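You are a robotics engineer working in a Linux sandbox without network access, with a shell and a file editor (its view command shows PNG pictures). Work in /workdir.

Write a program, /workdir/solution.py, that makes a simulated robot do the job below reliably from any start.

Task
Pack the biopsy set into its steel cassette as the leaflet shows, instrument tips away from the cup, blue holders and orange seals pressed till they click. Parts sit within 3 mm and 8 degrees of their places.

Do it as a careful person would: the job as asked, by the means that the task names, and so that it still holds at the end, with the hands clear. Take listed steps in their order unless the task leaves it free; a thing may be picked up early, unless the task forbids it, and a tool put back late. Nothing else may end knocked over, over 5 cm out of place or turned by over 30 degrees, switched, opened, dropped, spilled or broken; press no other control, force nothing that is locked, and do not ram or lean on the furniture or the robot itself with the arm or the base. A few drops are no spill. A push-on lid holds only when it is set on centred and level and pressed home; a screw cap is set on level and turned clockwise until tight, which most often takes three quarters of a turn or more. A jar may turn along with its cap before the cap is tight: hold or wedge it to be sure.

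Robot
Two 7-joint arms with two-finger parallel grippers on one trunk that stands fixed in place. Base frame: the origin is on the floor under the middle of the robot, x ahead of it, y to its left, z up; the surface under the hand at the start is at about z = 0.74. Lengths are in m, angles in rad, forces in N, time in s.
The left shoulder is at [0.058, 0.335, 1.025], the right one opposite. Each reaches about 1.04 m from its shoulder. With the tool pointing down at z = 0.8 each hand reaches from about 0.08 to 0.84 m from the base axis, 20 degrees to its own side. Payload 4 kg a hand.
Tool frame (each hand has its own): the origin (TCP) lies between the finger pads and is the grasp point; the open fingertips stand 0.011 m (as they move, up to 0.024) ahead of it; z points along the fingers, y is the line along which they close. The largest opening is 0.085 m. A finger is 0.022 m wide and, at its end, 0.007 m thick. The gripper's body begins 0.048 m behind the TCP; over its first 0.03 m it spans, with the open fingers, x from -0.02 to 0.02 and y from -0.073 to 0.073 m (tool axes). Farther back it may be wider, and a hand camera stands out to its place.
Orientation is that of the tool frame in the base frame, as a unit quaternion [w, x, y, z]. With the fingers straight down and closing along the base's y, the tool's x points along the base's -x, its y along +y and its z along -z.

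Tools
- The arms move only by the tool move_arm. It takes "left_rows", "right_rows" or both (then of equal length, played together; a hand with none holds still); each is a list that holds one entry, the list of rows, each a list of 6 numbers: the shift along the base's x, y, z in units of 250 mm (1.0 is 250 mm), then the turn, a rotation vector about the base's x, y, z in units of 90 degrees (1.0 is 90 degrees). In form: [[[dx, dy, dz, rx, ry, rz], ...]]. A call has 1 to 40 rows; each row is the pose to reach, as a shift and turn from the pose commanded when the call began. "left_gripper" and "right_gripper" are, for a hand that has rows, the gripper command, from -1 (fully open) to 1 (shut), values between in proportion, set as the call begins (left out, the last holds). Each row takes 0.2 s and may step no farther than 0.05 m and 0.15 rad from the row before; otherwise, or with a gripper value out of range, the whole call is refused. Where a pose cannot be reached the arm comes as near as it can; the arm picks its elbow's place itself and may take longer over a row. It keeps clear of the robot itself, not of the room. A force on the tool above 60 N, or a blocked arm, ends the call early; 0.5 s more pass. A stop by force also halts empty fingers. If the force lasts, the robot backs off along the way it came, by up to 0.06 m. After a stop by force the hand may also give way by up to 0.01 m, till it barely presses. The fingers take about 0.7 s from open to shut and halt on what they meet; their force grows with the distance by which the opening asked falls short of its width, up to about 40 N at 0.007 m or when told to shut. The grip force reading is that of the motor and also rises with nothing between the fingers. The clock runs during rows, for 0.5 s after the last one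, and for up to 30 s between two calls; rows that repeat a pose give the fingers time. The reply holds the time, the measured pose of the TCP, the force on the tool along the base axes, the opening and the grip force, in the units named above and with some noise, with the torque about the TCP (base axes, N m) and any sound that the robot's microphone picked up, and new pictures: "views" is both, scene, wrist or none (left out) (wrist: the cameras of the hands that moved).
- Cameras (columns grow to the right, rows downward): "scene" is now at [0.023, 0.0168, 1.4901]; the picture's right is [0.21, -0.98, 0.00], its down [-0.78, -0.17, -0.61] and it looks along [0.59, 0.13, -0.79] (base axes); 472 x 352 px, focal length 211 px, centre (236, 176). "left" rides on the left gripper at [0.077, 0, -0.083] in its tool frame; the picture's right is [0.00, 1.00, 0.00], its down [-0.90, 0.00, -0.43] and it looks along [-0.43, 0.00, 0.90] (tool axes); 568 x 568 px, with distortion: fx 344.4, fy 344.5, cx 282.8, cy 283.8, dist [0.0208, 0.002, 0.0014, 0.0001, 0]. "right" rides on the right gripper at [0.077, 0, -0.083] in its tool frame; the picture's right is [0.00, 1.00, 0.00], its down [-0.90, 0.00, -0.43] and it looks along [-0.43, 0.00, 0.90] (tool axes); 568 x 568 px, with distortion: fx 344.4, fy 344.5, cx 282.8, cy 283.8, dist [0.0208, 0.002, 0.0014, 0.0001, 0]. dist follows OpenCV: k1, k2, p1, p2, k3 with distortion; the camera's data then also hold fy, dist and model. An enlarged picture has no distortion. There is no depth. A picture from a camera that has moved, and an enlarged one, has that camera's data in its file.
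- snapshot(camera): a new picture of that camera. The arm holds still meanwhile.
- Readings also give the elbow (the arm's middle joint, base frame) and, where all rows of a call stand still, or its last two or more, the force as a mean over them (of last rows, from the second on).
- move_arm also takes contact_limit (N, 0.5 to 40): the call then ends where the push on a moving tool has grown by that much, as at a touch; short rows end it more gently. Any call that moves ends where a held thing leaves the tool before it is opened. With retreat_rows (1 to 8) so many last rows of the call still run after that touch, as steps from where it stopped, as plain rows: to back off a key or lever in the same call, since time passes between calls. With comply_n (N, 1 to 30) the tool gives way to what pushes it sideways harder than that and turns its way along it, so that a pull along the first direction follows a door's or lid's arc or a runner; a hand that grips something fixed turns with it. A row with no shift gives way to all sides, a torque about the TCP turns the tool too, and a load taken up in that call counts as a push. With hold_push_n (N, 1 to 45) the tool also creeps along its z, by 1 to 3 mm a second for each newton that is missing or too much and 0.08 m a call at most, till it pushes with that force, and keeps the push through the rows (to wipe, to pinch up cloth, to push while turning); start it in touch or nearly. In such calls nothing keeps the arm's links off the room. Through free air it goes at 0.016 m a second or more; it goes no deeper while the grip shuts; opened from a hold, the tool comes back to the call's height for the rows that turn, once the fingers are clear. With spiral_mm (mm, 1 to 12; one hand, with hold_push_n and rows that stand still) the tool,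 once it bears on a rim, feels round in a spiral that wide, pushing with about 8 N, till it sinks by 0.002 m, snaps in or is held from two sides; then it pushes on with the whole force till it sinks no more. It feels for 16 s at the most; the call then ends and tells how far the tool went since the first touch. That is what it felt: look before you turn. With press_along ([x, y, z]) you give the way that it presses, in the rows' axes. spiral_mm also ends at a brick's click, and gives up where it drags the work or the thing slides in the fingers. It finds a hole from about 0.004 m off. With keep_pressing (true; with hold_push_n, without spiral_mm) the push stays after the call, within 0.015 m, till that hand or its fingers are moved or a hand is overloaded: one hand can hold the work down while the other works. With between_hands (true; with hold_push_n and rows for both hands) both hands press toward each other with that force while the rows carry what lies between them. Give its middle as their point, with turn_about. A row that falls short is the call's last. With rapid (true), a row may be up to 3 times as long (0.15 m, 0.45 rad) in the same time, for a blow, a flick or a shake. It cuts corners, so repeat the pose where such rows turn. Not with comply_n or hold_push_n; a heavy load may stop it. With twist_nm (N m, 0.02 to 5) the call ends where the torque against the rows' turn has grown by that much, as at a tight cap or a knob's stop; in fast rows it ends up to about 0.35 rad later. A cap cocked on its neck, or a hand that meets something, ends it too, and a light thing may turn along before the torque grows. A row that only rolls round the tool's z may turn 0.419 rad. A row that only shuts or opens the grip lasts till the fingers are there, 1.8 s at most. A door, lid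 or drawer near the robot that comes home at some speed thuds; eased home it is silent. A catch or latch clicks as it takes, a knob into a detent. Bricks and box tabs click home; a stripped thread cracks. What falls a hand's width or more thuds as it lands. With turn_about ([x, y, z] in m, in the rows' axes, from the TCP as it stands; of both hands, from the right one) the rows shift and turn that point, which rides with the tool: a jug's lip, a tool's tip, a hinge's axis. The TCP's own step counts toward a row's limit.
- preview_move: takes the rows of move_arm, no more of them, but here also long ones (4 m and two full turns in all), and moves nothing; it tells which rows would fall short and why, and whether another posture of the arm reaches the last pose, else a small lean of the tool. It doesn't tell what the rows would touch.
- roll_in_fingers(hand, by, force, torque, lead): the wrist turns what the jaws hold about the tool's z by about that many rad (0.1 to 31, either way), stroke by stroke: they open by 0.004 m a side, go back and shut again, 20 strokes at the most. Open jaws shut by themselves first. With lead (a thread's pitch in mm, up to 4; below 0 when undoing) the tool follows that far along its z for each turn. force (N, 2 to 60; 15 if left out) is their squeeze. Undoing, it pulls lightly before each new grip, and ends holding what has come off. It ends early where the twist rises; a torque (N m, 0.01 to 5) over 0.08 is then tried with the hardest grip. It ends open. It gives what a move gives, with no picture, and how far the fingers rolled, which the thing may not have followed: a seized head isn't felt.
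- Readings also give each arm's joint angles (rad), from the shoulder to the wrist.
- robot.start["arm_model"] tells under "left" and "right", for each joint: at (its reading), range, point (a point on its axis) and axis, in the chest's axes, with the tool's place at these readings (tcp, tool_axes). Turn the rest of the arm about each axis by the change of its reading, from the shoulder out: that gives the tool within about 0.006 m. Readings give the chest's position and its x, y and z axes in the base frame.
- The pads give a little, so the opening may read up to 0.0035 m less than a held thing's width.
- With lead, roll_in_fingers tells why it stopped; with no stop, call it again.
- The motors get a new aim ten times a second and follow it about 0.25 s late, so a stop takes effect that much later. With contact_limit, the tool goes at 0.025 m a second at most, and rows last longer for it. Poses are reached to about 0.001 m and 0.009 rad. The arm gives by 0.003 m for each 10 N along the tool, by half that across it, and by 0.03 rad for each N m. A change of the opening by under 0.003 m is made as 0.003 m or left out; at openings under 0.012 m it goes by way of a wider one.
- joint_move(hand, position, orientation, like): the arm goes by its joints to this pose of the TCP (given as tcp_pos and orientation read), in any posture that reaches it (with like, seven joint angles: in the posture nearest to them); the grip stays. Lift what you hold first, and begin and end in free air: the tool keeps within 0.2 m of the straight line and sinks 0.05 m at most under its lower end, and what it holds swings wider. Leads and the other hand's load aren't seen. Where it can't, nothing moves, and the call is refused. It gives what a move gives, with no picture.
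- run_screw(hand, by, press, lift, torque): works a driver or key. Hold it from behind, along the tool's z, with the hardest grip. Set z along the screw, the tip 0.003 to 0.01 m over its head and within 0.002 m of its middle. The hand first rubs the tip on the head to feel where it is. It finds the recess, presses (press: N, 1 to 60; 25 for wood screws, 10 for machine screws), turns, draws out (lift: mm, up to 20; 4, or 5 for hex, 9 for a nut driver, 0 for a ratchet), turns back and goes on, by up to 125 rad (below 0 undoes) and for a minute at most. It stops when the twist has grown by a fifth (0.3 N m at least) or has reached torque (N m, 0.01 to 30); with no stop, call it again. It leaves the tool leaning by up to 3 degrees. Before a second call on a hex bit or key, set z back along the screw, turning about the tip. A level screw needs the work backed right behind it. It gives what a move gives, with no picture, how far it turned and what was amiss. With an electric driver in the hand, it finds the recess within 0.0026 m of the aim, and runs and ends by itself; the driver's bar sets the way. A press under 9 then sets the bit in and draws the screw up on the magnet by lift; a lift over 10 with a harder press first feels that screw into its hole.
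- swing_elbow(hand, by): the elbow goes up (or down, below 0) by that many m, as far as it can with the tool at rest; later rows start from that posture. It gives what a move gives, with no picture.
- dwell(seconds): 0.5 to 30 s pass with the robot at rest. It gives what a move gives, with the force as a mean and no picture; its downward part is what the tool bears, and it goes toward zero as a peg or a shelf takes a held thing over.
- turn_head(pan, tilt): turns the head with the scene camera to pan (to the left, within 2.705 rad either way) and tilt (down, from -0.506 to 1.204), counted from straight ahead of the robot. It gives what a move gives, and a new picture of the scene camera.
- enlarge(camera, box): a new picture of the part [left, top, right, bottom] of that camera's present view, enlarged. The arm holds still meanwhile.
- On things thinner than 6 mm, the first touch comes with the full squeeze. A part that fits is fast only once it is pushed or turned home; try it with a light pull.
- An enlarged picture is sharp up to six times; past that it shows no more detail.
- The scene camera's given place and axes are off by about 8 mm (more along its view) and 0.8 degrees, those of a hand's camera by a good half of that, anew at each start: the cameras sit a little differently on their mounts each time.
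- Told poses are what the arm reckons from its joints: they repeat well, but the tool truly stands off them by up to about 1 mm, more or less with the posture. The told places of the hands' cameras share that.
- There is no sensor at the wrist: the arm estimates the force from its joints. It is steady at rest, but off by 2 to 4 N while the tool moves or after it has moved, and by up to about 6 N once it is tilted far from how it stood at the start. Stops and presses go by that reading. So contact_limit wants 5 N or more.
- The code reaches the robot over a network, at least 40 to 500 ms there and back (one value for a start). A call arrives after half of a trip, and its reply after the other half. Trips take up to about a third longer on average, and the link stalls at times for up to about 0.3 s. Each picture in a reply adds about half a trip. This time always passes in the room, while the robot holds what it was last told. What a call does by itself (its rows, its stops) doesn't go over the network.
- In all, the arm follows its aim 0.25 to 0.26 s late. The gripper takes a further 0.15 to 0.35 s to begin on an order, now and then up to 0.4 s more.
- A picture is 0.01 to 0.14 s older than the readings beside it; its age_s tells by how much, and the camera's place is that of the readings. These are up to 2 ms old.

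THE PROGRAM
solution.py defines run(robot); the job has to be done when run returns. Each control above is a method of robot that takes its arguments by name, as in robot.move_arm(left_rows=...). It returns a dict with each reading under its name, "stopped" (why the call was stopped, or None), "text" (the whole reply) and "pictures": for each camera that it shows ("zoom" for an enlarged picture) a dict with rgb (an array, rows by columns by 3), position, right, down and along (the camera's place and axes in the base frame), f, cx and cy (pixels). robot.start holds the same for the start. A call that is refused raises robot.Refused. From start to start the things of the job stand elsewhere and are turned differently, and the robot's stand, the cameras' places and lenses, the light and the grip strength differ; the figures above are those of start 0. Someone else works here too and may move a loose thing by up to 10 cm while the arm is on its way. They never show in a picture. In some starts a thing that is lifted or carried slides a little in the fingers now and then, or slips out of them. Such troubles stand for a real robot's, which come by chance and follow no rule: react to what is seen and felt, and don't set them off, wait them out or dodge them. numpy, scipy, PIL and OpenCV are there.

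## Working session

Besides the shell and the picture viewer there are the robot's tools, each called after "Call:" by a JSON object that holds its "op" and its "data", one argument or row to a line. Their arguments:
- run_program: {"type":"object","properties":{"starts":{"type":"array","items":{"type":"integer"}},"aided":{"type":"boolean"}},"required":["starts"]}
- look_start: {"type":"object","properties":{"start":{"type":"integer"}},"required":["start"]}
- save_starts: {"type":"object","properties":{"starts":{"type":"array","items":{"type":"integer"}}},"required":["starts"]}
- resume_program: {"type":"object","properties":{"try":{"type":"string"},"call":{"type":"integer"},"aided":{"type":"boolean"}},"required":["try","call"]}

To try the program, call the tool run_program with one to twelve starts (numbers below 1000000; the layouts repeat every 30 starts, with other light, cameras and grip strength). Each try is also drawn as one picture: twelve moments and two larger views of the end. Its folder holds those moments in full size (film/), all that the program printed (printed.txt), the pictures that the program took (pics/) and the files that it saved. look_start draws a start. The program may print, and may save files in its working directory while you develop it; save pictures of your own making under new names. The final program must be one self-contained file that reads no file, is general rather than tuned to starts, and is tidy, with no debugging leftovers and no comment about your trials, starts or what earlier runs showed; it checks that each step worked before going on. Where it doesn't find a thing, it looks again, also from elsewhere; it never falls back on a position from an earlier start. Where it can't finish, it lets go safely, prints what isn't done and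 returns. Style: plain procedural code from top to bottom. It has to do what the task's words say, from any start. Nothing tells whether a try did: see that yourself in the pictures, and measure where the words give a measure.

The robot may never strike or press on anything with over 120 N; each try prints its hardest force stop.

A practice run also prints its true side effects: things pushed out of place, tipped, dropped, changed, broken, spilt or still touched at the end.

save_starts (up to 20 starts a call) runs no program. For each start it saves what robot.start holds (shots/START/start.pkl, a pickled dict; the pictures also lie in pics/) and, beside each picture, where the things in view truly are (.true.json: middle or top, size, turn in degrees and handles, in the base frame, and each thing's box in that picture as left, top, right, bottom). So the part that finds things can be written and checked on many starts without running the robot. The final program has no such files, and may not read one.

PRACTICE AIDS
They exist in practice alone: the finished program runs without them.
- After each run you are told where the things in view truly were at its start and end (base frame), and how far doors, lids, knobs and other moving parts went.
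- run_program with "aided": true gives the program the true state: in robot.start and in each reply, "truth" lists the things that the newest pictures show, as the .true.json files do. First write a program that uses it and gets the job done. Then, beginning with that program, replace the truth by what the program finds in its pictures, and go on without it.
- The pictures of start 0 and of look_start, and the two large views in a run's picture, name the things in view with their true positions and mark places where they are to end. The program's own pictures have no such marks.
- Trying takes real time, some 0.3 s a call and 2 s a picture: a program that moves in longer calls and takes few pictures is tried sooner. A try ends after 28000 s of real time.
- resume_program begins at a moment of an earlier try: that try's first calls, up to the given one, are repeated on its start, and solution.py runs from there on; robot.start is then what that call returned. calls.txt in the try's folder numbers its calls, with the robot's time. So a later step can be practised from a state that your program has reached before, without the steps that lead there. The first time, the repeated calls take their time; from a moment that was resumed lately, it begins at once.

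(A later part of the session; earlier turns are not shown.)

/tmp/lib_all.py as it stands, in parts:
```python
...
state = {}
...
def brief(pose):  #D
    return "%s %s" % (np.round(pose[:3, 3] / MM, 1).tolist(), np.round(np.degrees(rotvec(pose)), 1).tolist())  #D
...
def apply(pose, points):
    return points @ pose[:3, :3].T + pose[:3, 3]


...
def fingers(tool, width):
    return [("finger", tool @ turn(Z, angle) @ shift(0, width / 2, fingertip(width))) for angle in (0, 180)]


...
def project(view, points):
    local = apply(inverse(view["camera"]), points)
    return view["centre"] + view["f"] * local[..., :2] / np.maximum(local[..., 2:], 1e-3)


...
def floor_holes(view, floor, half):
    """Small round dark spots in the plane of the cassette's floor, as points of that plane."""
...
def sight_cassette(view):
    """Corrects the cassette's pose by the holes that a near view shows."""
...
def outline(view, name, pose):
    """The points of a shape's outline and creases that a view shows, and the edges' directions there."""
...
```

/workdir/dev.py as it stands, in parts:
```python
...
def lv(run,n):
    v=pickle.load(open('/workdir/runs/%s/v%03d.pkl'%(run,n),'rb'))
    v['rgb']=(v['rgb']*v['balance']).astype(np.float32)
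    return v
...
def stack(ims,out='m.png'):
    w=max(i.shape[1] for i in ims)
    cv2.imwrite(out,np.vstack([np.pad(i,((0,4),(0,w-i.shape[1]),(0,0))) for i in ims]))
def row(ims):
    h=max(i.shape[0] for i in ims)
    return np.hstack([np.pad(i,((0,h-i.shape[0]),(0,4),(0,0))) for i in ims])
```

```bash
cd /workdir; cat > lg.sh <<'E'
#!/bin/bash
# lg.sh run [from-pattern] : compact log
f=/workdir/runs/$1/log.txt
sed -e 's/, /,/g' -e 's/  */ /g' $f | sed -n "/${2:-.}/,\$p" | cut -c1-${3:-260}
E
chmod +x lg.sh; ./lg.sh 012_start1 | grep -v -e '^ [0-9.]* [0-9]* [lr] \[' -e photo | head -20 | cut -c1-500;  ./lg.sh 012_start1 "STEP block" | grep -v stock | head -130
```

```text
 24.6 1 calib 153 [-0.2,0.2,-2.3,1.6,1.0,-0.0,1.2,-6.8,-2.3,0.2] rms 0.06
 30.8 1 calib 149 [-3.0,-3.9,-4.3,-0.2,3.7,0.9,5.2,-6.8,-0.5,-0.5] rms 0.081
 36.2 1 calib 143 [-3.1,-3.0,-4.7,1.9,4.6,-1.8,5.0,-6.8,-0.1,2.8] rms 0.096
 44.0 1 calib 162 [-2.9,-2.4,-5.0,3.2,3.9,-0.5,4.9,-6.8,0.3,1.2] rms 0.122
 50.9 1 calib 148 [-2.7,-2.5,-4.8,3.2,3.3,-0.6,5.0,-6.8,0.2,1.2] rms 0.124
 57.2 1 calib 157 [-2.4,-2.8,-4.8,2.5,2.3,0.9,5.1,-6.9,0.2,-0.5] rms 0.166
 57.2 1 cassette [664.4,0.1,752.2] [0.0,0.0,0.0] steel [174.06387 186.77676 194.48218] skew [-2.4,-2.8,-4.8] [0.1,0.1,0.1]
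 91.2 2 calib 152 [-0.0,0.2,3.2,-6.9,5.3,0.1,3.4,1.4,3.2,8.8] rms 0.053
 97.4 2 calib 150 [-1.3,3.3,5.7,-5.3,7.7,0.8,0.9,0.6,0.7,8.0] rms 0.057
 103.0 2 calib 151 [-1.4,2.8,5.7,-6.6,7.5,2.7,0.9,0.6,0.6,5.9] rms 0.057
 111.1 2 calib 152 [-1.7,3.8,6.3,-3.0,8.5,5.2,1.2,0.6,0.2,3.5] rms 0.16
 117.0 2 calib 149 [-1.2,2.8,6.8,-5.3,6.5,7.1,1.3,0.8,-0.5,1.6] rms 0.291
 123.4 2 calib 151 [-1.2,2.8,6.9,-5.3,6.3,8.2,1.4,0.8,-0.5,0.5] rms 0.268
 123.4 2 cassette [665.7,0.9,751.7] [0.0,0.0,0.0] steel [146.73601 150.66582 150.38916] skew [-1.2,2.8,6.9] [-0.3,0.4,0.5]
 145.4 2 board [585.0,1.4,739.7] [0.0,-0.0,0.2]
 145.4 27 stock seal 0.96 [531,-270,758]; block 0.95 [696,-254,754]; white bush 0.92 [638,-268,769]; seal 0.92 [836,-300,749]; vial 0.86 [470,-240,774]; bar 0.84 [685,249,753]; pink bush 0.78 [388,14,761]; yellow obturator 0.74 [510,272,763]; black bush 0.74 [
 145.4 27 STEP block
 181.0 29 examine block 0.83/0 0.83/0 0.32/97 0.38/89 0.80/179 0.83/0 0.38/91 0.31/94 0.80/179 [695.5,-254.2,746.7] [0.6,-0.1,0.0] TRUE est-true [0.5,0.7,-0.7] yaw -90.0 tilt 0 (est 0.6)
 181.0 29 settled [695.5,-254.2,747.8] [0.6,-0.1,0.0] TRUE est-true [0.5,0.7,0.4] yaw -90.0 tilt 0 (est 0.6)
 181.0 31 stock block 2.00 [695,-254,755]; seal 0.96 [531,-270,758]; seal 0.92 [836,-300,749]; white bush 0.90 [637,-268,770]; vial 0.86 [470,-240,774]; bar 0.84 [685,249,753]; black bush 0.79 [700,-313,745]; pink bush 0.78 [388,14,761]; yellow obturator 0.74 
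 145.4 27 STEP block
 174.8 27 r [636.8,-329.8,870.7] [0.2,-17.9,0.3] err [0.2,-0.4,-0.9] F [0.7,-1.8,1.7] w 0.0853 0.0
 176.4 27 photo 22 right
 179.3 28 r [618.7,-192.0,870.8] [2.1,-18.0,14.1] err [-0.0,0.3,-0.8] F [0.0,-1.3,0.6] w 0.0853 0.0
 181.0 28 photo 23 right
 181.0 29 examine block 0.83/0 0.83/0 0.32/97 0.38/89 0.80/179 0.83/0 0.38/91 0.31/94 0.80/179 [695.5,-254.2,746.7] [0.6,-0.1,0.0] TRUE est-true [0.5,0.7,-0.7] yaw -90.0 tilt 0 (est 0.6)
 181.0 29 settled [695.5,-254.2,747.8] [0.6,-0.1,0.0] TRUE est-true [0.5,0.7,0.4] yaw -90.0 tilt 0 (est 0.6)
 181.0 31 plan block 1.97 37 | take right g6 0.0 [692,-255,778,1,-8,0] | seat right g6 1.9 [639,-85,782,0,-8,0]
 186.8 31 r [692.0,-255.0,822.4] [0.3,-8.0,-0.2] err [-0.2,-0.5,-1.1] F [-0.2,-1.0,1.0] w 0.0323 0.0
 188.5 31 photo 24 right
 188.5 31 last look block 0.90 0.90 [-0.0,-0.4,-0.2] [0.0,-0.1,0.0] TRUE est-true [0.5,0.3,0.2] yaw -90.0 tilt 0 (est 0.6)
 190.7 31 r [691.9,-254.9,799.6] [0.3,-8.0,-0.1] err [-0.3,0.0,-0.7] F [0.3,-1.6,0.8] w 0.0323 0.0
 192.3 31 r [692.6,-254.6,800.6] [0.3,-8.0,-0.1] err [0.2,0.3,-0.2] F [0.6,-0.7,1.0] w 0.0323 0.1
 193.8 31 r [692.3,-255.8,800.2] [0.8,-8.5,0.2] err [0.3,-0.6,-0.3] F [0.1,-1.6,1.1] w 0.0323 0.0
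 195.3 31 r [692.3,-254.8,799.8] [0.8,-8.5,0.2] err [0.4,-0.3,-0.8] F [-0.1,-1.6,0.6] w 0.0323 0.1
 198.1 31 r [691.9,-254.7,778.3] [0.8,-8.4,0.2] err [-0.0,-0.2,-0.7] F [0.2,-1.1,1.3] w 0.0323 0.1
 199.9 31 r [692.0,-254.8,778.8] [0.8,-8.5,0.2] err [0.1,-0.3,-0.2] F [0.7,-1.0,2.2] w 0.0229 33.6
 201.6 31 r [691.8,-254.1,809.5] [0.8,-8.5,0.2] err [-0.1,0.4,0.5] F [0.8,-1.3,0.7] w 0.0229 34.2
 205.2 31 r [638.4,-85.4,797.6] [-0.0,-8.4,0.2] err [0.1,-0.3,-0.8] F [1.3,-1.6,1.2] w 0.0235 33.9
 206.8 31 photo 25 right
 206.8 31 in hand block 0.84 [-0.5,-0.0,0.6] [-0.1,0.2,0.1] TRUE est-true [0.4,0.8,-1.0] yaw -90.0 tilt 1 (est 0.3)
 209.2 31 photo 26 right
 209.2 31 cassette 57 56 [-0.71,-0.34,-0.02,0.03]
 211.5 31 r [637.8,-85.9,790.0] [0.1,-7.9,0.2] err [-0.2,-0.4,-0.0] F [0.9,0.0,1.6] w 0.0239 33.9
 213.0 31 r [638.8,-85.0,789.7] [0.1,-7.8,0.2] err [0.6,0.1,-0.4] F [0.8,-1.1,0.9] w 0.0239 33.7
 214.6 31 r [637.9,-85.4,789.4] [-0.0,-8.3,0.2] err [0.4,0.1,-1.0] F [1.5,-1.2,1.4] w 0.0239 33.6
 216.1 31 r [637.7,-85.6,790.3] [-0.0,-7.8,0.2] err [0.1,-0.1,-0.6] F [0.1,-1.7,0.9] w 0.0239 33.3
 217.9 31 r [638.2,-85.4,784.3] [0.1,-7.9,0.2] err [0.6,0.1,1.7] F [0.7,-0.8,4.9] w 0.0239 33.7
 217.9 31 short 1.3
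 219.7 31 r [638.6,-85.3,784.1] [0.3,-8.3,0.1] err [1.0,0.2,5.5] F [-0.1,-0.7,9.4] w 0.0239 33.7
 221.4 31 r [638.7,-85.3,784.0] [0.3,-8.3,0.1] err [1.4,0.3,9.4] F [-2.6,-1.7,15.7] w 0.0239 33.7
 223.2 31 r [638.7,-85.2,783.9] [0.3,-8.4,0.1] err [1.7,0.4,13.3] F [-3.9,-3.0,21.2] w 0.0239 34.2
 224.9 31 r [638.8,-85.4,783.5] [0.3,-8.5,0.1] err [2.2,0.4,16.9] F [-5.7,-3.7,25.5] w 0.0239 33.8
 226.7 31 r [638.5,-85.8,782.7] [0.3,-8.5,0.1] err [2.3,-0.0,20.1] F [-8.1,-4.6,29.0] w 0.0239 33.4 heard: snap
 228.1 31 r [638.6,-85.8,782.8] [0.5,-8.6,0.1] err [0.1,0.0,0.1] F [1.1,1.4,2.5] w 0.0239 33.7
 228.1 31 INSERTED block short -0.2 clicks 1
 230.8 31 r [638.6,-86.7,781.7] [0.1,-8.3,0.2] err [0.1,-0.9,-1.0] F [0.0,-1.8,0.9] w 0.0296 19.4
 233.0 31 r [639.0,-86.9,827.5] [0.1,-8.4,0.2] err [0.4,-0.2,0.8] F [1.1,-0.6,1.0] w 0.0239 15.7 heard: pop stopped in row 4 (right hand): the held thing left the tool; the commanded pose is now the measured one
 234.7 31 photo 27 right
 234.7 31 CHECK block 0.32 [-0.5,0.0,1.1] [-0.2,0.5,0.1] TRUE est-true [0.1,3.6,-7.8] yaw -90.0 tilt 3 (est 0.0)
 234.7 31 STEP bar
 241.1 31 r [359.7,-520.2,1029.0] [1.5,4.8,-31.6] err [-0.3,-0.2,-1.0] F [1.7,0.1,0.6] w 0.0283 0.0
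 245.3 31 l [608.8,190.6,870.9] [-2.4,-17.8,-14.4] err [-0.4,-0.1,0.4] F [0.0,0.3,0.7] w 0.0853 0.1
 246.9 31 photo 28 left
 249.8 31 l [627.2,328.1,870.8] [-0.5,-18.1,-0.6] err [-0.6,0.3,0.3] F [0.5,0.2,1.0] w 0.0853 0.0
 251.5 31 photo 29 left
 251.5 32 examine bar 0.84/91 0.83/91 0.47/88 0.24/7 0.84/91 0.48/89 [679.2,253.4,754.6] [85.2,40.5,39.3] TRUE est-true [-0.8,0.1,0.3] yaw 140.0 tilt 90 (est 91.8)
 251.5 32 settled [679.2,253.4,754.6] [85.2,40.5,39.3] TRUE est-true [-0.8,0.1,0.3] yaw 140.0 tilt 90 (est 91.8)
 251.5 34 plan bar 4.51 25 | take left g11 0.9 [717,281,773,2,1,51] | meeting left g11 0.2 [539,22,902,-29,-8,29] | take right g7 0.1 [508,-27,896,62,1,19] | seat right g7 0.3 [658,79,784,0,-16,0]
 258.0 34 l [716.7,279.7,817.9] [2.0,0.8,51.0] err [-0.3,-1.0,0.0] F [0.2,-0.1,-0.2] w 0.0309 0.1
 259.7 34 photo 30 left
 259.7 34 last look bar 0.84 0.99 [0.1,-0.3,-0.1] [0.0,-0.1,-0.0] TRUE est-true [-0.8,-0.2,0.2] yaw 140.0 tilt 90 (est 91.8)
 261.9 34 l [716.7,280.0,794.9] [2.0,0.7,51.0] err [-0.3,-0.4,0.1] F [0.4,-0.3,0.0] w 0.0309 0.2
 263.5 34 l [717.1,280.3,795.3] [1.4,0.7,50.9] err [-0.1,-0.4,0.5] F [-0.4,-0.5,-1.5] w 0.0309 0.0
 265.1 34 l [717.1,280.3,795.2] [1.5,0.7,50.9] err [-0.1,-0.4,0.8] F [-0.2,-0.4,-1.5] w 0.0309 0.0
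 267.8 34 l [717.0,280.6,771.8] [1.5,0.7,50.9] err [-0.2,-0.1,-0.2] F [-0.8,-0.6,0.4] w 0.0309 0.1
 269.4 34 l [717.1,280.5,772.3] [1.4,0.6,50.9] err [-0.1,-0.2,0.3] F [-0.3,-1.2,1.2] w 0.0221 33.4
 271.1 34 l [716.9,280.7,802.7] [1.4,0.6,50.9] err [-0.3,-0.0,0.7] F [-0.7,-0.6,-1.5] w 0.0221 34.0
 274.6 34 l [539.7,21.0,901.8] [-29.3,-7.7,29.4] err [-0.0,-0.6,0.9] F [3.2,-1.3,0.2] w 0.0221 34.0
 276.2 34 photo 31 left
 276.2 34 in hand bar 0.71 [-0.3,-0.8,0.9] [-0.3,-0.3,-0.2] TRUE est-true [-1.2,-0.1,-0.4] yaw 120.0 tilt 59 (est 59.7)
 281.7 34 r [517.3,-70.1,919.4] [61.1,1.8,18.8] err [-0.0,0.5,-1.1] F [-2.2,2.3,-1.1] w 0.0204 0.1
 283.4 34 photo 32 right
 283.4 34 last look bar 0.67 0.66 [0.1,0.4,0.2] [-0.1,-0.2,0.1] TRUE est-true [-1.1,0.3,-0.2] yaw 120.0 tilt 59 (est 59.6)
 285.6 34 r [512.2,-46.2,906.1] [61.1,1.8,18.8] err [-0.1,0.0,-1.0] F [-0.9,1.9,-1.0] w 0.0204 0.1
 287.1 34 r [512.0,-46.4,907.4] [61.1,1.8,18.8] err [-0.5,-0.2,-0.5] F [-1.3,2.3,-1.4] w 0.0204 0.0
 288.7 34 r [513.2,-46.5,906.2] [60.9,1.4,19.1] err [0.5,-0.4,-1.4] F [-2.1,3.2,-1.8] w 0.0204 0.1
 290.2 34 r [512.4,-45.4,907.1] [61.1,1.8,18.8] err [0.4,0.4,-1.2] F [-2.0,2.4,-1.8] w 0.0204 0.0
 293.0 34 r [507.9,-27.3,896.5] [61.1,1.8,18.8] err [-0.3,0.3,-1.5] F [-1.9,1.2,-1.0] w 0.0204 0.1
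 294.8 34 r [508.1,-27.6,896.5] [61.1,1.8,18.8] err [-0.1,0.0,-1.5] F [-1.0,1.7,-0.6] w 0.0115 34.0
 296.3 34 l [539.9,21.5,900.6] [-29.6,-7.6,29.4] err [0.2,-0.1,-0.3] F [0.7,-2.0,1.0] w 0.0275 0.1
 298.1 34 l [528.3,40.9,939.0] [-29.6,-7.6,29.4] err [-0.5,-0.2,-0.6] F [1.2,-1.9,0.4] w 0.0275 0.1
 302.8 34 l [359.7,519.6,1029.6] [-1.3,4.9,31.9] err [-0.3,-0.4,-0.4] F [1.1,-1.0,-0.2] w 0.0275 0.1
 307.0 34 r [657.7,79.1,798.5] [0.1,-16.0,-0.0] err [-0.4,0.5,-1.3] F [0.2,0.0,1.6] w 0.0115 33.9
 308.6 34 photo 33 right
 308.6 34 in hand bar 0.63 [0.5,0.0,1.8] [0.0,-0.3,-0.1] TRUE est-true [-0.5,0.6,-1.6] yaw 90.0 tilt 1 (est 0.3)
 311.0 34 photo 34 right
 311.0 34 cassette 20 12 [1.01,-2.82,3.73,-0.41]
 313.4 34 r [658.6,75.8,794.8] [-0.1,-16.4,-0.3] err [-0.0,-0.1,-1.3] F [0.7,-0.6,1.4] w 0.0115 33.4
 314.9 34 r [658.9,75.8,796.2] [-0.0,-16.0,-0.5] err [0.2,-0.2,-1.0] F [0.7,0.1,2.1] w 0.0115 33.9
 316.5 34 r [658.8,75.8,796.5] [-0.1,-16.4,-0.5] err [0.3,-0.2,-0.6] F [0.1,-0.6,1.1] w 0.0115 33.8
 317.9 34 r [658.4,75.8,793.9] [-0.1,-16.4,-0.5] err [-0.1,-0.2,5.1] F [-0.2,-0.4,2.1] w 0.0115 33.3 stopped in row 3 (right hand): the force on the tool changed by as much as was asked; the commanded pose now lies on the row's line,as far along as the tool go
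 317.9 34 short 4.8
 335.9 34 r [656.1,80.5,784.6] [-0.9,-17.9,-0.0] err [-2.3,4.7,-9.3] F [-2.0,-5.4,11.3] w 0.012 33.7 the right tool went since the first touch: [-0.0023,0.0044,-0.0046]
 337.6 34 r [656.4,80.6,784.5] [-1.0,-17.9,-0.0] err [0.3,0.1,3.9] F [-4.6,-7.5,16.5] w 0.012 33.6
 339.4 34 r [656.6,80.5,784.5] [-0.9,-18.1,-0.0] err [0.7,0.1,7.9] F [-4.5,-7.6,20.8] w 0.012 34.1
 341.1 34 r [656.8,80.6,784.5] [-0.9,-18.1,-0.1] err [1.3,0.2,11.9] F [-6.8,-9.0,25.6] w 0.012 33.6
 342.9 34 r [656.9,80.6,784.3] [-0.8,-18.4,-0.2] err [1.8,0.2,15.7] F [-7.6,-10.4,30.4] w 0.012 33.6
 344.7 34 r [656.9,80.6,784.2] [-0.8,-18.5,-0.2] err [2.4,0.3,19.6] F [-9.3,-11.3,34.3] w 0.012 33.7
 346.4 34 r [656.9,80.2,783.5] [-0.3,-18.4,-0.6] err [3.0,-0.0,22.9] F [-9.2,-13.7,39.6] w 0.012 34.1 heard: snap
 347.8 34 r [657.0,80.0,783.5] [-0.3,-18.3,-0.6] err [0.1,-0.2,0.0] F [-1.6,-6.3,11.8] w 0.012 34.2
 347.8 34 INSERTED bar short -5.6 clicks 1
 351.4 34 r [656.9,79.7,782.8] [-0.3,-18.3,-0.6] err [0.0,-0.5,-0.7] F [-0.1,0.2,0.5] w 0.0181 18.7 heard: pop
 352.9 34 r [654.6,81.7,813.9] [-0.2,-18.1,-0.5] err [-2.3,2.0,-13.9] F [0.1,0.2,1.7] w 0.0164 0.2 stopped in row 4 (right hand): the held thing left the tool; the commanded pose is now the measured one
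 354.5 34 photo 35 right
 354.5 34 CHECK bar 0.36 [-0.0,-0.9,0.3] [0.2,0.1,0.4] TRUE est-true [2.5,9.8,4.9] yaw -90.0 tilt 109 (est 0.0)
 354.5 34 STEP bar
 361.9 34 r [360.6,-519.7,1028.9] [1.5,5.0,-31.6] err [0.6,0.3,-1.1] F [-0.9,-0.4,0.6] w 0.016 0.0
 365.5 34 l [298.7,207.4,880.5] [-0.6,-3.1,-27.8] err [-0.3,-0.7,0.8] F [1.4,0.2,-1.0] w 0.0853 0.0
 367.2 34 photo 36 left
 370.1 34 l [329.5,322.3,880.0] [-0.1,-3.2,-2.6] err [-0.8,0.2,0.3] F [0.5,0.0,-1.5] w 0.0853 0.1
 371.7 34 photo 37 left
 371.7 36 examine bar 0.55/82 0.46/2 0.83/76 0.47/92 0.44/3 0.52/87 0.47/92 [395.8,244.3,749.8] [66.4,47.8,66.0] TRUE est-true [-0.4,0.4,0.5] yaw -180.0 tilt 76 (est 76.3)
 371.7 36 settled [395.8,244.3,749.8] [66.4,47.8,66.0] TRUE est-true [-0.4,0.4,0.5] yaw -180.0 tilt 76 (est 76.3)
 371.7 37 plan bar 4.15 14 | take left g12 0.6 [413,288,775,-15,-5,74] | meeting left g12 0.1 [542,24,903,-31,0,27] | take right g7 0.1 [508,-27,896,62,1,19] | seat right g7 0.3 [659,-8,788,0,-16,0]
 378.8 37 l [413.2,287.7,819.9] [-14.3,-4.9,74.5] err [-0.2,-0.5,0.2] F [0.0,0.6,0.6] w 0.0309 0.1
 380.5 37 photo 38 left
 380.5 37 last look bar 0.88 0.99 [0.1,-0.4,-0.1] [0.1,-0.0,0.0] TRUE est-true [-0.2,0.0,0.4] yaw -180.0 tilt 76 (est 76.3)
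 382.7 37 l [412.7,287.0,797.1] [-14.3,-4.9,74.5] err [-0.8,-0.7,0.4] F [-0.6,-1.1,-0.3] w 0.0309 0.1
 384.3 37 l [414.1,287.8,796.6] [-14.4,-5.6,74.3] err [-0.1,-0.4,0.2] F [1.3,-0.4,0.2] w 0.0309 0.2
 385.8 37 l [414.1,287.7,796.6] [-14.4,-5.6,74.3] err [0.3,-0.4,0.1] F [1.4,-0.4,0.3] w 0.0309 0.1
 387.4 37 l [412.8,287.8,797.0] [-14.2,-5.3,74.1] err [-0.5,-0.3,0.3] F [1.8,-1.3,-0.3] w 0.0309 0.0
 390.1 37 l [413.5,287.5,775.2] [-14.2,-5.2,74.1] err [0.2,-0.6,0.8] F [1.9,-0.4,-1.2] w 0.0304 0.1
 391.7 37 l [413.5,287.4,775.3] [-14.2,-5.3,74.1] err [0.2,-0.7,0.9] F [2.0,-0.6,-1.0] w 0.0221 33.8
 393.4 37 l [412.9,287.4,804.9] [-14.2,-5.3,74.1] err [-0.4,-0.7,0.5] F [1.3,-1.0,-1.1] w 0.0221 33.4
 396.8 37 l [541.1,23.3,903.6] [-30.9,-0.2,27.4] err [-0.4,-0.9,0.2] F [1.0,-1.6,-1.0] w 0.0221 33.7
 398.4 37 photo 39 left
 398.4 37 in hand bar 0.72 [-0.5,-0.8,0.7] [-0.0,-0.2,-0.2] TRUE est-true [-1.2,-0.4,-0.7] yaw 120.0 tilt 60 (est 60.3)
 403.7 37 r [517.1,-70.1,918.4] [61.6,2.2,18.9] err [0.5,1.1,-1.1] F [-1.9,2.2,-1.5] w 0.0199 0.1
 405.4 37 photo 40 right
 405.4 37 last look bar 0.85 0.60 [0.7,1.8,-0.1] [0.1,-0.1,-0.0] TRUE est-true [-0.5,1.4,-0.8] yaw 120.0 tilt 60 (est 60.4)
 407.7 37 r [512.3,-45.0,904.5] [62.0,1.9,18.9] err [0.2,0.4,-1.5] F [-1.8,2.6,-1.2] w 0.0199 0.0
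 409.2 37 r [512.4,-45.3,905.9] [62.0,1.9,18.9] err [0.5,0.5,-1.3] F [-1.9,3.2,-1.4] w 0.0199 0.1
 410.8 37 r [512.2,-45.3,905.8] [61.9,1.2,18.6] err [0.5,0.5,-1.5] F [-1.7,2.6,-2.3] w 0.0199 0.1
 412.3 37 r [511.7,-45.9,906.2] [61.5,2.1,18.7] err [0.1,0.0,-1.2] F [-2.0,2.0,-1.8] w 0.0199 0.1
 415.1 37 r [507.2,-25.9,895.8] [61.6,2.2,18.9] err [-0.2,0.8,-0.9] F [-1.3,2.5,-1.8] w 0.0199 0.0
 416.6 37 r [507.5,-26.3,895.7] [61.5,2.1,18.9] err [0.1,0.4,-1.0] F [-1.5,2.0,-1.9] w 0.0115 33.6
 418.2 37 l [541.4,23.5,903.9] [-30.8,-0.1,27.4] err [-0.1,-0.7,0.5] F [1.2,-0.2,0.1] w 0.0273 0.1
 419.9 37 l [534.8,44.9,943.5] [-30.9,-0.1,27.5] err [-1.0,-0.8,0.9] F [1.7,-2.4,0.1] w 0.0273 0.0
 424.7 37 l [359.3,519.6,1030.3] [-1.6,4.8,31.9] err [-0.7,-0.4,0.3] F [1.5,-2.0,-0.1] w 0.0273 0.0
```

View /workdir/runs/012_start1/film.png

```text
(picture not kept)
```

```bash
cd /workdir; grep -n -B3 -A3 "22[68]\.[0-9]" runs/012_start1/calls.txt | cut -c1-200 | head -20; ./lg.sh 012_start1 "424.7 37" | grep -v stock | cut -c1-220 | head -64
```

```text
95-95 221.4 s move_arm
96-96 223.2 s move_arm
97-97 224.9 s move_arm
98:98 226.7 s move_arm
99:99 228.1 s move_arm
100-100 230.8 s move_arm
101-101 233.0 s move_arm
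102-102 234.7 s dwell
 424.7 37 l [359.3,519.6,1030.3] [-1.6,4.8,31.9] err [-0.7,-0.4,0.3] F [1.5,-2.0,-0.1] w 0.0273 0.0
 429.4 37 r [659.4,-7.4,802.1] [0.0,-15.6,-0.2] err [0.3,0.8,-1.0] F [0.7,-1.0,1.9] w 0.0115 34.0
 431.1 37 photo 41 right
 431.1 37 in hand bar 0.65 [-0.1,0.1,0.2] [0.1,-0.4,-0.3] TRUE est-true [0.0,0.4,-1.2] yaw 90.0 tilt 0 (est 0.3)
 433.4 37 photo 42 right
 433.4 37 cassette 32 32 [-1.47,4.16,-3.73,0.36]
 435.7 37 r [657.6,-4.0,789.2] [-0.1,-16.1,-0.2] err [-0.2,-0.1,-1.3] F [0.1,-0.5,2.2] w 0.012 34.0
 437.2 37 r [658.0,-3.2,790.2] [-0.1,-16.1,-0.2] err [0.1,0.7,-1.4] F [-1.1,-0.4,1.9] w 0.012 33.1
 438.7 37 r [657.6,-4.4,791.1] [0.0,-15.6,-0.2] err [-0.1,0.1,-0.7] F [-0.1,-0.4,1.1] w 0.012 33.6
 440.3 37 r [658.0,-3.4,790.0] [-0.1,-16.1,-0.2] err [0.2,0.7,-1.3] F [0.2,0.5,1.5] w 0.012 34.1
 442.1 37 r [658.2,-3.5,787.7] [-0.0,-15.9,-0.2] err [0.4,0.6,3.9] F [-0.3,0.0,1.6] w 0.012 33.4 stopped in row 4 (right hand): the force on the tool changed by as much as was asked; the commanded pose now lies on the ro
 442.1 37 short 4.2
 455.8 37 r [655.9,-7.0,783.8] [1.0,-19.0,0.1] err [-2.3,-3.5,-3.9] F [0.1,-0.2,2.9] w 0.012 33.4 the right tool went since the first touch: [-0.0029,-0.0034,-0.0037] stopped in row 1 (right hand): it sank and bears agai
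 457.6 37 r [656.0,-7.1,783.7] [0.9,-19.0,0.1] err [0.1,-0.1,3.9] F [-2.3,-1.2,8.5] w 0.012 34.1
 459.4 37 r [656.0,-7.0,783.6] [0.9,-19.0,-0.0] err [0.2,-0.1,7.8] F [-4.4,-2.2,14.0] w 0.012 33.3
 461.2 37 r [656.0,-7.0,783.6] [0.9,-19.0,0.1] err [0.2,-0.1,11.8] F [-6.8,-3.4,19.4] w 0.012 33.9
 463.0 37 r [656.1,-7.0,783.5] [0.9,-19.0,0.1] err [0.4,-0.1,15.7] F [-9.5,-4.7,25.3] w 0.012 33.7
 464.7 37 r [656.1,-7.0,783.5] [0.9,-19.0,-0.0] err [0.6,-0.1,19.7] F [-10.5,-5.8,30.6] w 0.012 34.4
 466.5 37 r [656.2,-7.0,783.5] [1.0,-19.0,-0.0] err [0.8,-0.1,23.7] F [-12.3,-6.8,36.2] w 0.012 34.0
 468.3 37 r [656.2,-7.0,783.4] [1.0,-19.1,-0.0] err [1.0,-0.1,27.6] F [-14.9,-8.1,41.3] w 0.012 33.9
 469.8 37 r [656.3,-6.9,783.4] [1.0,-19.2,-0.0] err [1.3,0.0,30.9] F [-16.7,-8.9,45.6] w 0.012 33.6
 471.2 37 r [656.3,-6.9,783.4] [1.2,-19.2,-0.1] err [1.6,0.1,32.4] F [-18.0,-8.5,49.2] w 0.012 34.0
 472.8 37 r [656.4,-6.9,783.8] [1.0,-19.3,-0.1] err [0.1,0.0,0.4] F [-0.2,-0.4,5.0] w 0.012 33.8
 472.8 37 INSERTED bar short 0.3 clicks 0
 474.6 37 r [655.6,-6.3,782.2] [0.9,-19.2,-0.0] err [-0.7,0.6,-1.2] F [-1.9,1.3,1.7] w 0.0189 19.5
 476.2 37 r [656.5,-7.0,811.1] [0.7,-19.3,-0.0] err [0.9,-0.7,-16.1] F [0.0,-0.5,1.1] w 0.016 0.1 stopped in row 3 (right hand): the held thing left the tool; the commanded pose is now the measured one
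 477.8 37 photo 43 right
 477.8 37 CHECK bar 0.41 [0.5,-0.3,-0.2] [0.0,0.1,1.2] TRUE est-true [-0.4,2.0,-1.8] yaw 90.0 tilt 0 (est 0.0)
 477.8 37 STEP purple gauge
 484.1 37 r [359.6,-519.9,1030.4] [1.7,4.9,-31.7] err [-0.4,0.1,0.4] F [1.1,1.3,0.2] w 0.016 0.0
 487.9 37 l [420.9,190.3,885.4] [-2.5,-12.9,-21.7] err [-0.8,-1.0,-0.3] F [0.8,-0.8,1.2] w 0.0853 0.1
 489.6 37 photo 44 left
 492.4 38 l [449.0,319.0,886.2] [-0.7,-13.2,-2.4] err [0.2,-0.5,0.5] F [3.0,1.5,0.0] w 0.0853 0.1
 494.1 38 photo 45 left
 494.1 38 examine purple gauge 0.50/89 0.51/90 0.41/89 0.52/89 0.42/89 [510.1,239.3,764.5] [-0.8,89.9,-0.2] TRUE est-true [-0.4,0.3,-0.4] yaw -180.0 tilt 15 (est 89.9)
 494.1 38 settled [510.1,239.3,764.5] [-0.8,89.9,-0.2] TRUE est-true [-0.4,0.3,-0.4] yaw -180.0 tilt 15 (est 89.9)
 494.1 42 plan purple gauge 0.35 12 | take right g18 0.3 [504,239,785,-1,-16,0] | seat right g18 0.1 [704,31,789,1,-24,91]
 501.7 42 l [359.8,519.5,1031.0] [-1.6,4.6,31.9] err [-0.2,-0.5,1.0] F [0.8,0.0,-0.8] w 0.0853 0.0
 508.3 42 r [503.9,239.1,829.9] [-0.8,-15.9,0.5] err [0.4,-0.4,-0.3] F [0.7,-1.1,1.5] w 0.0221 0.1
 510.0 42 photo 46 right
 510.0 42 last look purple gauge 0.45 0.61 [0.4,0.0,-0.0] [-0.0,0.0,-0.0] TRUE est-true [0.0,0.4,-0.5] yaw -180.0 tilt 15 (est 89.9)
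 512.2 42 r [503.5,239.4,806.9] [-0.7,-16.0,0.5] err [-0.5,-0.1,-0.3] F [-0.5,-0.7,2.2] w 0.0221 0.0
 513.8 42 r [504.6,239.5,807.9] [-0.7,-16.0,0.5] err [0.3,-0.1,0.4] F [0.3,-0.3,1.7] w 0.0221 0.0
 515.6 42 r [504.1,239.3,807.5] [-0.5,-16.4,0.5] err [0.3,-0.3,0.6] F [1.4,-0.2,1.7] w 0.0221 0.1
 517.1 42 r [504.0,239.3,807.3] [-0.5,-16.4,0.5] err [0.3,-0.5,0.6] F [1.2,-0.3,1.8] w 0.0221 0.1
 519.9 42 r [503.6,239.9,784.8] [-0.5,-16.4,0.5] err [-0.1,0.1,0.1] F [-0.1,-0.7,2.8] w 0.0221 0.0
 521.4 42 r [503.6,240.0,785.1] [-0.5,-16.4,0.5] err [-0.1,0.2,0.4] F [-0.1,-0.8,3.0] w 0.0132 33.5
 523.2 42 r [503.5,239.4,814.6] [-0.5,-16.4,0.5] err [-0.2,-0.4,-0.1] F [0.6,-0.5,1.9] w 0.0132 34.2
 528.6 42 r [703.9,31.3,808.8] [1.0,-24.4,90.8] err [-0.4,0.2,-0.5] F [-1.0,-0.8,1.1] w 0.0132 34.1
 530.2 42 photo 47 right
 530.2 42 in hand purple gauge 0.53 [-0.0,-0.0,1.6] [-0.1,-0.2,0.2] TRUE est-true [0.6,1.2,-1.8] yaw -91.0 tilt 5 (est 90.1)
 532.6 42 photo 48 right
 532.6 42 cassette 47 45 [0.99,-1.49,-0.08,-0.02]
 534.8 42 r [705.1,28.9,801.6] [1.2,-24.5,91.4] err [0.2,-0.3,-0.1] F [-1.1,-0.5,0.4] w 0.0132 33.6
 536.3 42 r [705.1,29.0,801.7] [1.2,-24.6,91.4] err [0.3,-0.5,-0.1] F [-0.9,-0.9,0.3] w 0.0132 34.1
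 537.9 42 r [705.1,29.0,801.8] [1.3,-24.9,90.8] err [0.4,-0.6,-0.0] F [-1.0,0.3,0.9] w 0.0132 33.8
 539.4 42 r [704.7,29.7,801.7] [1.0,-24.4,90.9] err [0.2,-0.1,-0.1] F [-0.6,0.4,1.3] w 0.0132 33.7
 541.6 42 r [705.1,31.4,795.4] [1.3,-25.1,91.4] err [0.6,1.6,6.6] F [-0.2,-0.6,2.5] w 0.0132 33.8 stopped in row 6 (right hand): the force on the tool changed by as much as was asked; the commanded pose now lies on the r
 541.6 42 short 5.7
 542.8 42 r [705.2,31.5,795.4] [1.3,-25.1,91.4] err [0.1,0.1,0.0] F [-0.7,-0.5,2.4] w 0.0132 33.8
 542.8 42 INSERTED purple gauge short 5.7 clicks 0
 544.1 42 r [705.5,31.5,816.8] [1.3,-25.1,91.4] err [0.3,0.0,0.4] F [-1.1,-1.6,0.4] w 0.0132 33.5
 544.1 42 TROUBLE purple gauge it does not go in
 544.1 42 plan purple gauge 0.07 1 | seat right g18 0.1 [705,29,790,1,-25,91]
```

```bash
cd /workdir; cat > sc1.py <<'E'
from dev import *
R=sys.argv[1]; ims=[]
for n in map(int,sys.argv[2:]):
    v=lv(R,n); state.update(v['state']); floor=state['cassette']
    im=np.clip(v['rgb'],0,255).astype(np.uint8)[:,:,::-1].copy()
    for p in project(v,apply(floor,floor_holes(v,floor,(0.064,0.108)))): cv2.circle(im,tuple(p.round().astype(int).tolist()),8,(0,0,255),1)
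    sight_cassette(v); print(brief(state['cassette']))
    for nm,ps in [('floor',state['cassette'])]+[(h['name'],v['tool']@h['pose']) for h in state['held'].values()]+fingers(v['tool'],v['width']):
        for p in project(v,outline(v,nm,ps)[0]):
            if abs(p).max()<2000: cv2.circle(im,tuple(p.round().astype(int).tolist()),1,(0,255,0) if nm!='finger' else (0,255,255),-1)
    ims.append(cv2.resize(im,(520,520)))
stack([row(ims[i:i+3]) for i in range(0,len(ims),3)])
E
python3 sc1.py 012_start1 25 26 33 34 47 48
```

```text
    cassette 13 12 [-0.72, -0.41, -0.06, -0.02]
[665.0, 0.5, 751.7] [0.0, 0.0, 0.0]
    cassette 57 56 [-0.71, -0.34, -0.02, 0.03]
[665.0, 0.6, 751.7] [0.0, 0.0, 0.1]
    cassette 19 13 [1.18, -2.77, 3.86, -0.31]
[666.2, -2.2, 755.6] [0.0, 0.0, -0.2]
    cassette 20 12 [1.01, -2.82, 3.73, -0.41]
[666.0, -2.2, 755.4] [0.0, 0.0, -0.3]
    cassette 36 36 [1.03, -1.51, -0.06, -0.02]
[665.6, 0.5, 751.6] [0.0, 0.0, 0.0]
    cassette 47 45 [0.99, -1.49, -0.08, -0.02]
[665.6, 0.5, 751.6] [0.0, 0.0, 0.0]
```

View /workdir/m.png

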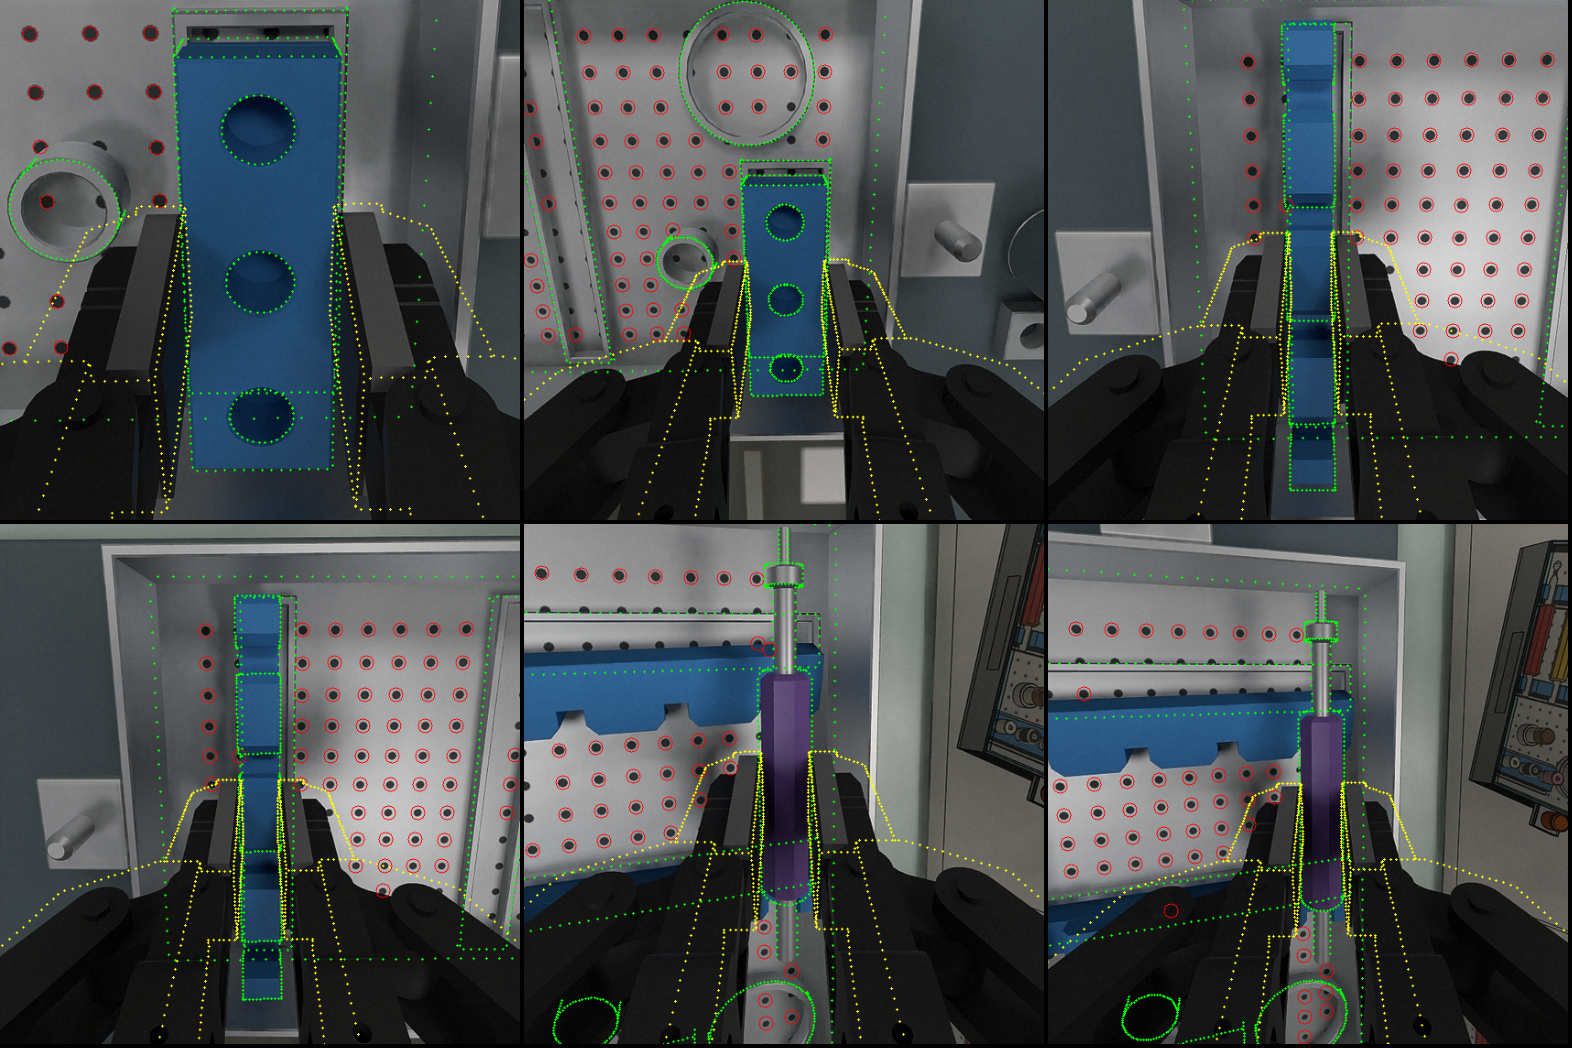

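```bash
cd /workdir; cat > solution.py <<'E'
import cv2, numpy as np
def run(robot):
    def show(r,t):
        print(t,r['time'],r['right_tcp_pos'],r['right_ft_force'],r['right_gripper_width'],r['right_grasp_force'],[l for l in r['text'].splitlines() if l.startswith(('heard','stop'))])
    def pic(n):
        p=robot.enlarge(camera='right',box=[180,300,388,508])['pictures']['zoom']; cv2.imwrite('z%d.png'%n,p['rgb'][:,:,::-1])
    show(robot.start,'start'); pic(0)
    r=robot.move_arm(right_rows=[[[0,0,0,0,0,0]]],right_gripper=1-2*28/85); show(r,'open'); pic(1)
    r=robot.dwell(seconds=1); show(r,'dwell')
    r=robot.move_arm(right_rows=[[[0,0,0.004,0,0,0]]*3]); show(r,'up1'); pic(2)
E
```

```text
(no output)
```

Call:
{"op": "resume_program", "data": {
  "try": "012_start1",
  "call": 99,
  "aided": true
}}

```text
start 1: the program ran to its end; ended at 237 s after 6 calls; force stops 0; side effects: none; picture: runs/013_start1/film.png
truly, at the start (base frame, m): ball probe middle [0.518, 0.204, 0.765], turned 180.0 degrees; blunt obturator middle [0.518, 0.272, 0.765], turned 180.0 degrees; tissue tamper middle [0.518, 0.17, 0.765], turned 180.0 degrees; depth gauge middle [0.517, 0.239, 0.765], turned -180.0 degrees; white guide bush middle [0.637, -0.269, 0.762], turned -70.0 degrees; black guide bush middle [0.698, -0.305, 0.746], turned 3.0 degrees; pink guide bush middle [0.388, 0.012, 0.754], turned 171.0 degrees; small steel cup middle [0.645, -0.189, 0.762], turned -73.0 degrees; steam indicator vial middle [0.469, -0.241, 0.764], turned 176.0 degrees; cassette lid middle [0.502, 0.0, 0.766], turned -90.0 degrees; notched silicone bar middle [0.407, 0.241, 0.752], turned 180.0 degrees; notched silicone bar middle [0.689, 0.246, 0.754],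 turned 140.0 degrees; silicone guide block middle [0.695, -0.255, 0.755], turned -90.0 degrees; tamper seal middle [0.834, -0.301, 0.748], turned -116.0 degrees; tamper seal middle [0.531, -0.271, 0.756], turned -179.0 degrees; biopsy set board middle [0.585, 0.0, 0.755], turned -90.0 degrees
truly, at the end (base frame, m): ball probe middle [0.518, 0.204, 0.765], turned 180.0 degrees; blunt obturator middle [0.518, 0.272, 0.765], turned -180.0 degrees; tissue tamper middle [0.518, 0.17, 0.765], turned -180.0 degrees; depth gauge middle [0.518, 0.239, 0.765], turned -180.0 degrees; pink guide bush middle [0.388, 0.012, 0.754], turned 171.0 degrees; small steel cup middle [0.645, -0.189, 0.762], turned -73.0 degrees; cassette lid middle [0.502, 0.0, 0.766], turned -90.0 degrees; notched silicone bar middle [0.407, 0.241, 0.752], turned 180.0 degrees; notched silicone bar middle [0.689, 0.246, 0.754], turned 140.0 degrees; silicone guide block middle [0.642, -0.086, 0.761], turned -90.0 degrees; instrument cassette middle [0.666, 0.0, 0.776], turned -90.0 degrees; biopsy set board middle [0.585, 0.0, 0.755], turned -90.0 degrees; biopsy set leaflet middle [0.882, -0.023, 0.873], turned -89.0 degrees
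start 228.1 [0.6386, -0.0855, 0.7829] [1.1, 1.4, 2.5] 0.0239 34.1 []
open 231.5 [0.6387, -0.0865, 0.7821] [0.3, -1.5, 1.0] 0.0292 19.0 []
dwell 234.2 [0.6385, -0.0857, 0.7819] [0.4, -1.8, 1.1] 0.0292 18.0 []
up1 235.7 [0.6386, -0.0856, 0.7828] [-0.6, -0.7, 0.5] 0.0292 17.8 []
```

```bash
cd /workdir; python3 -c "
import cv2,numpy as np
cv2.imwrite('m.png',np.hstack([cv2.resize(cv2.convertScaleAbs(cv2.imread('runs/013_start1/z%d.png'%i),alpha=1.6),(520,520)) for i in range(3)]))"
```

```text
(no output)
```

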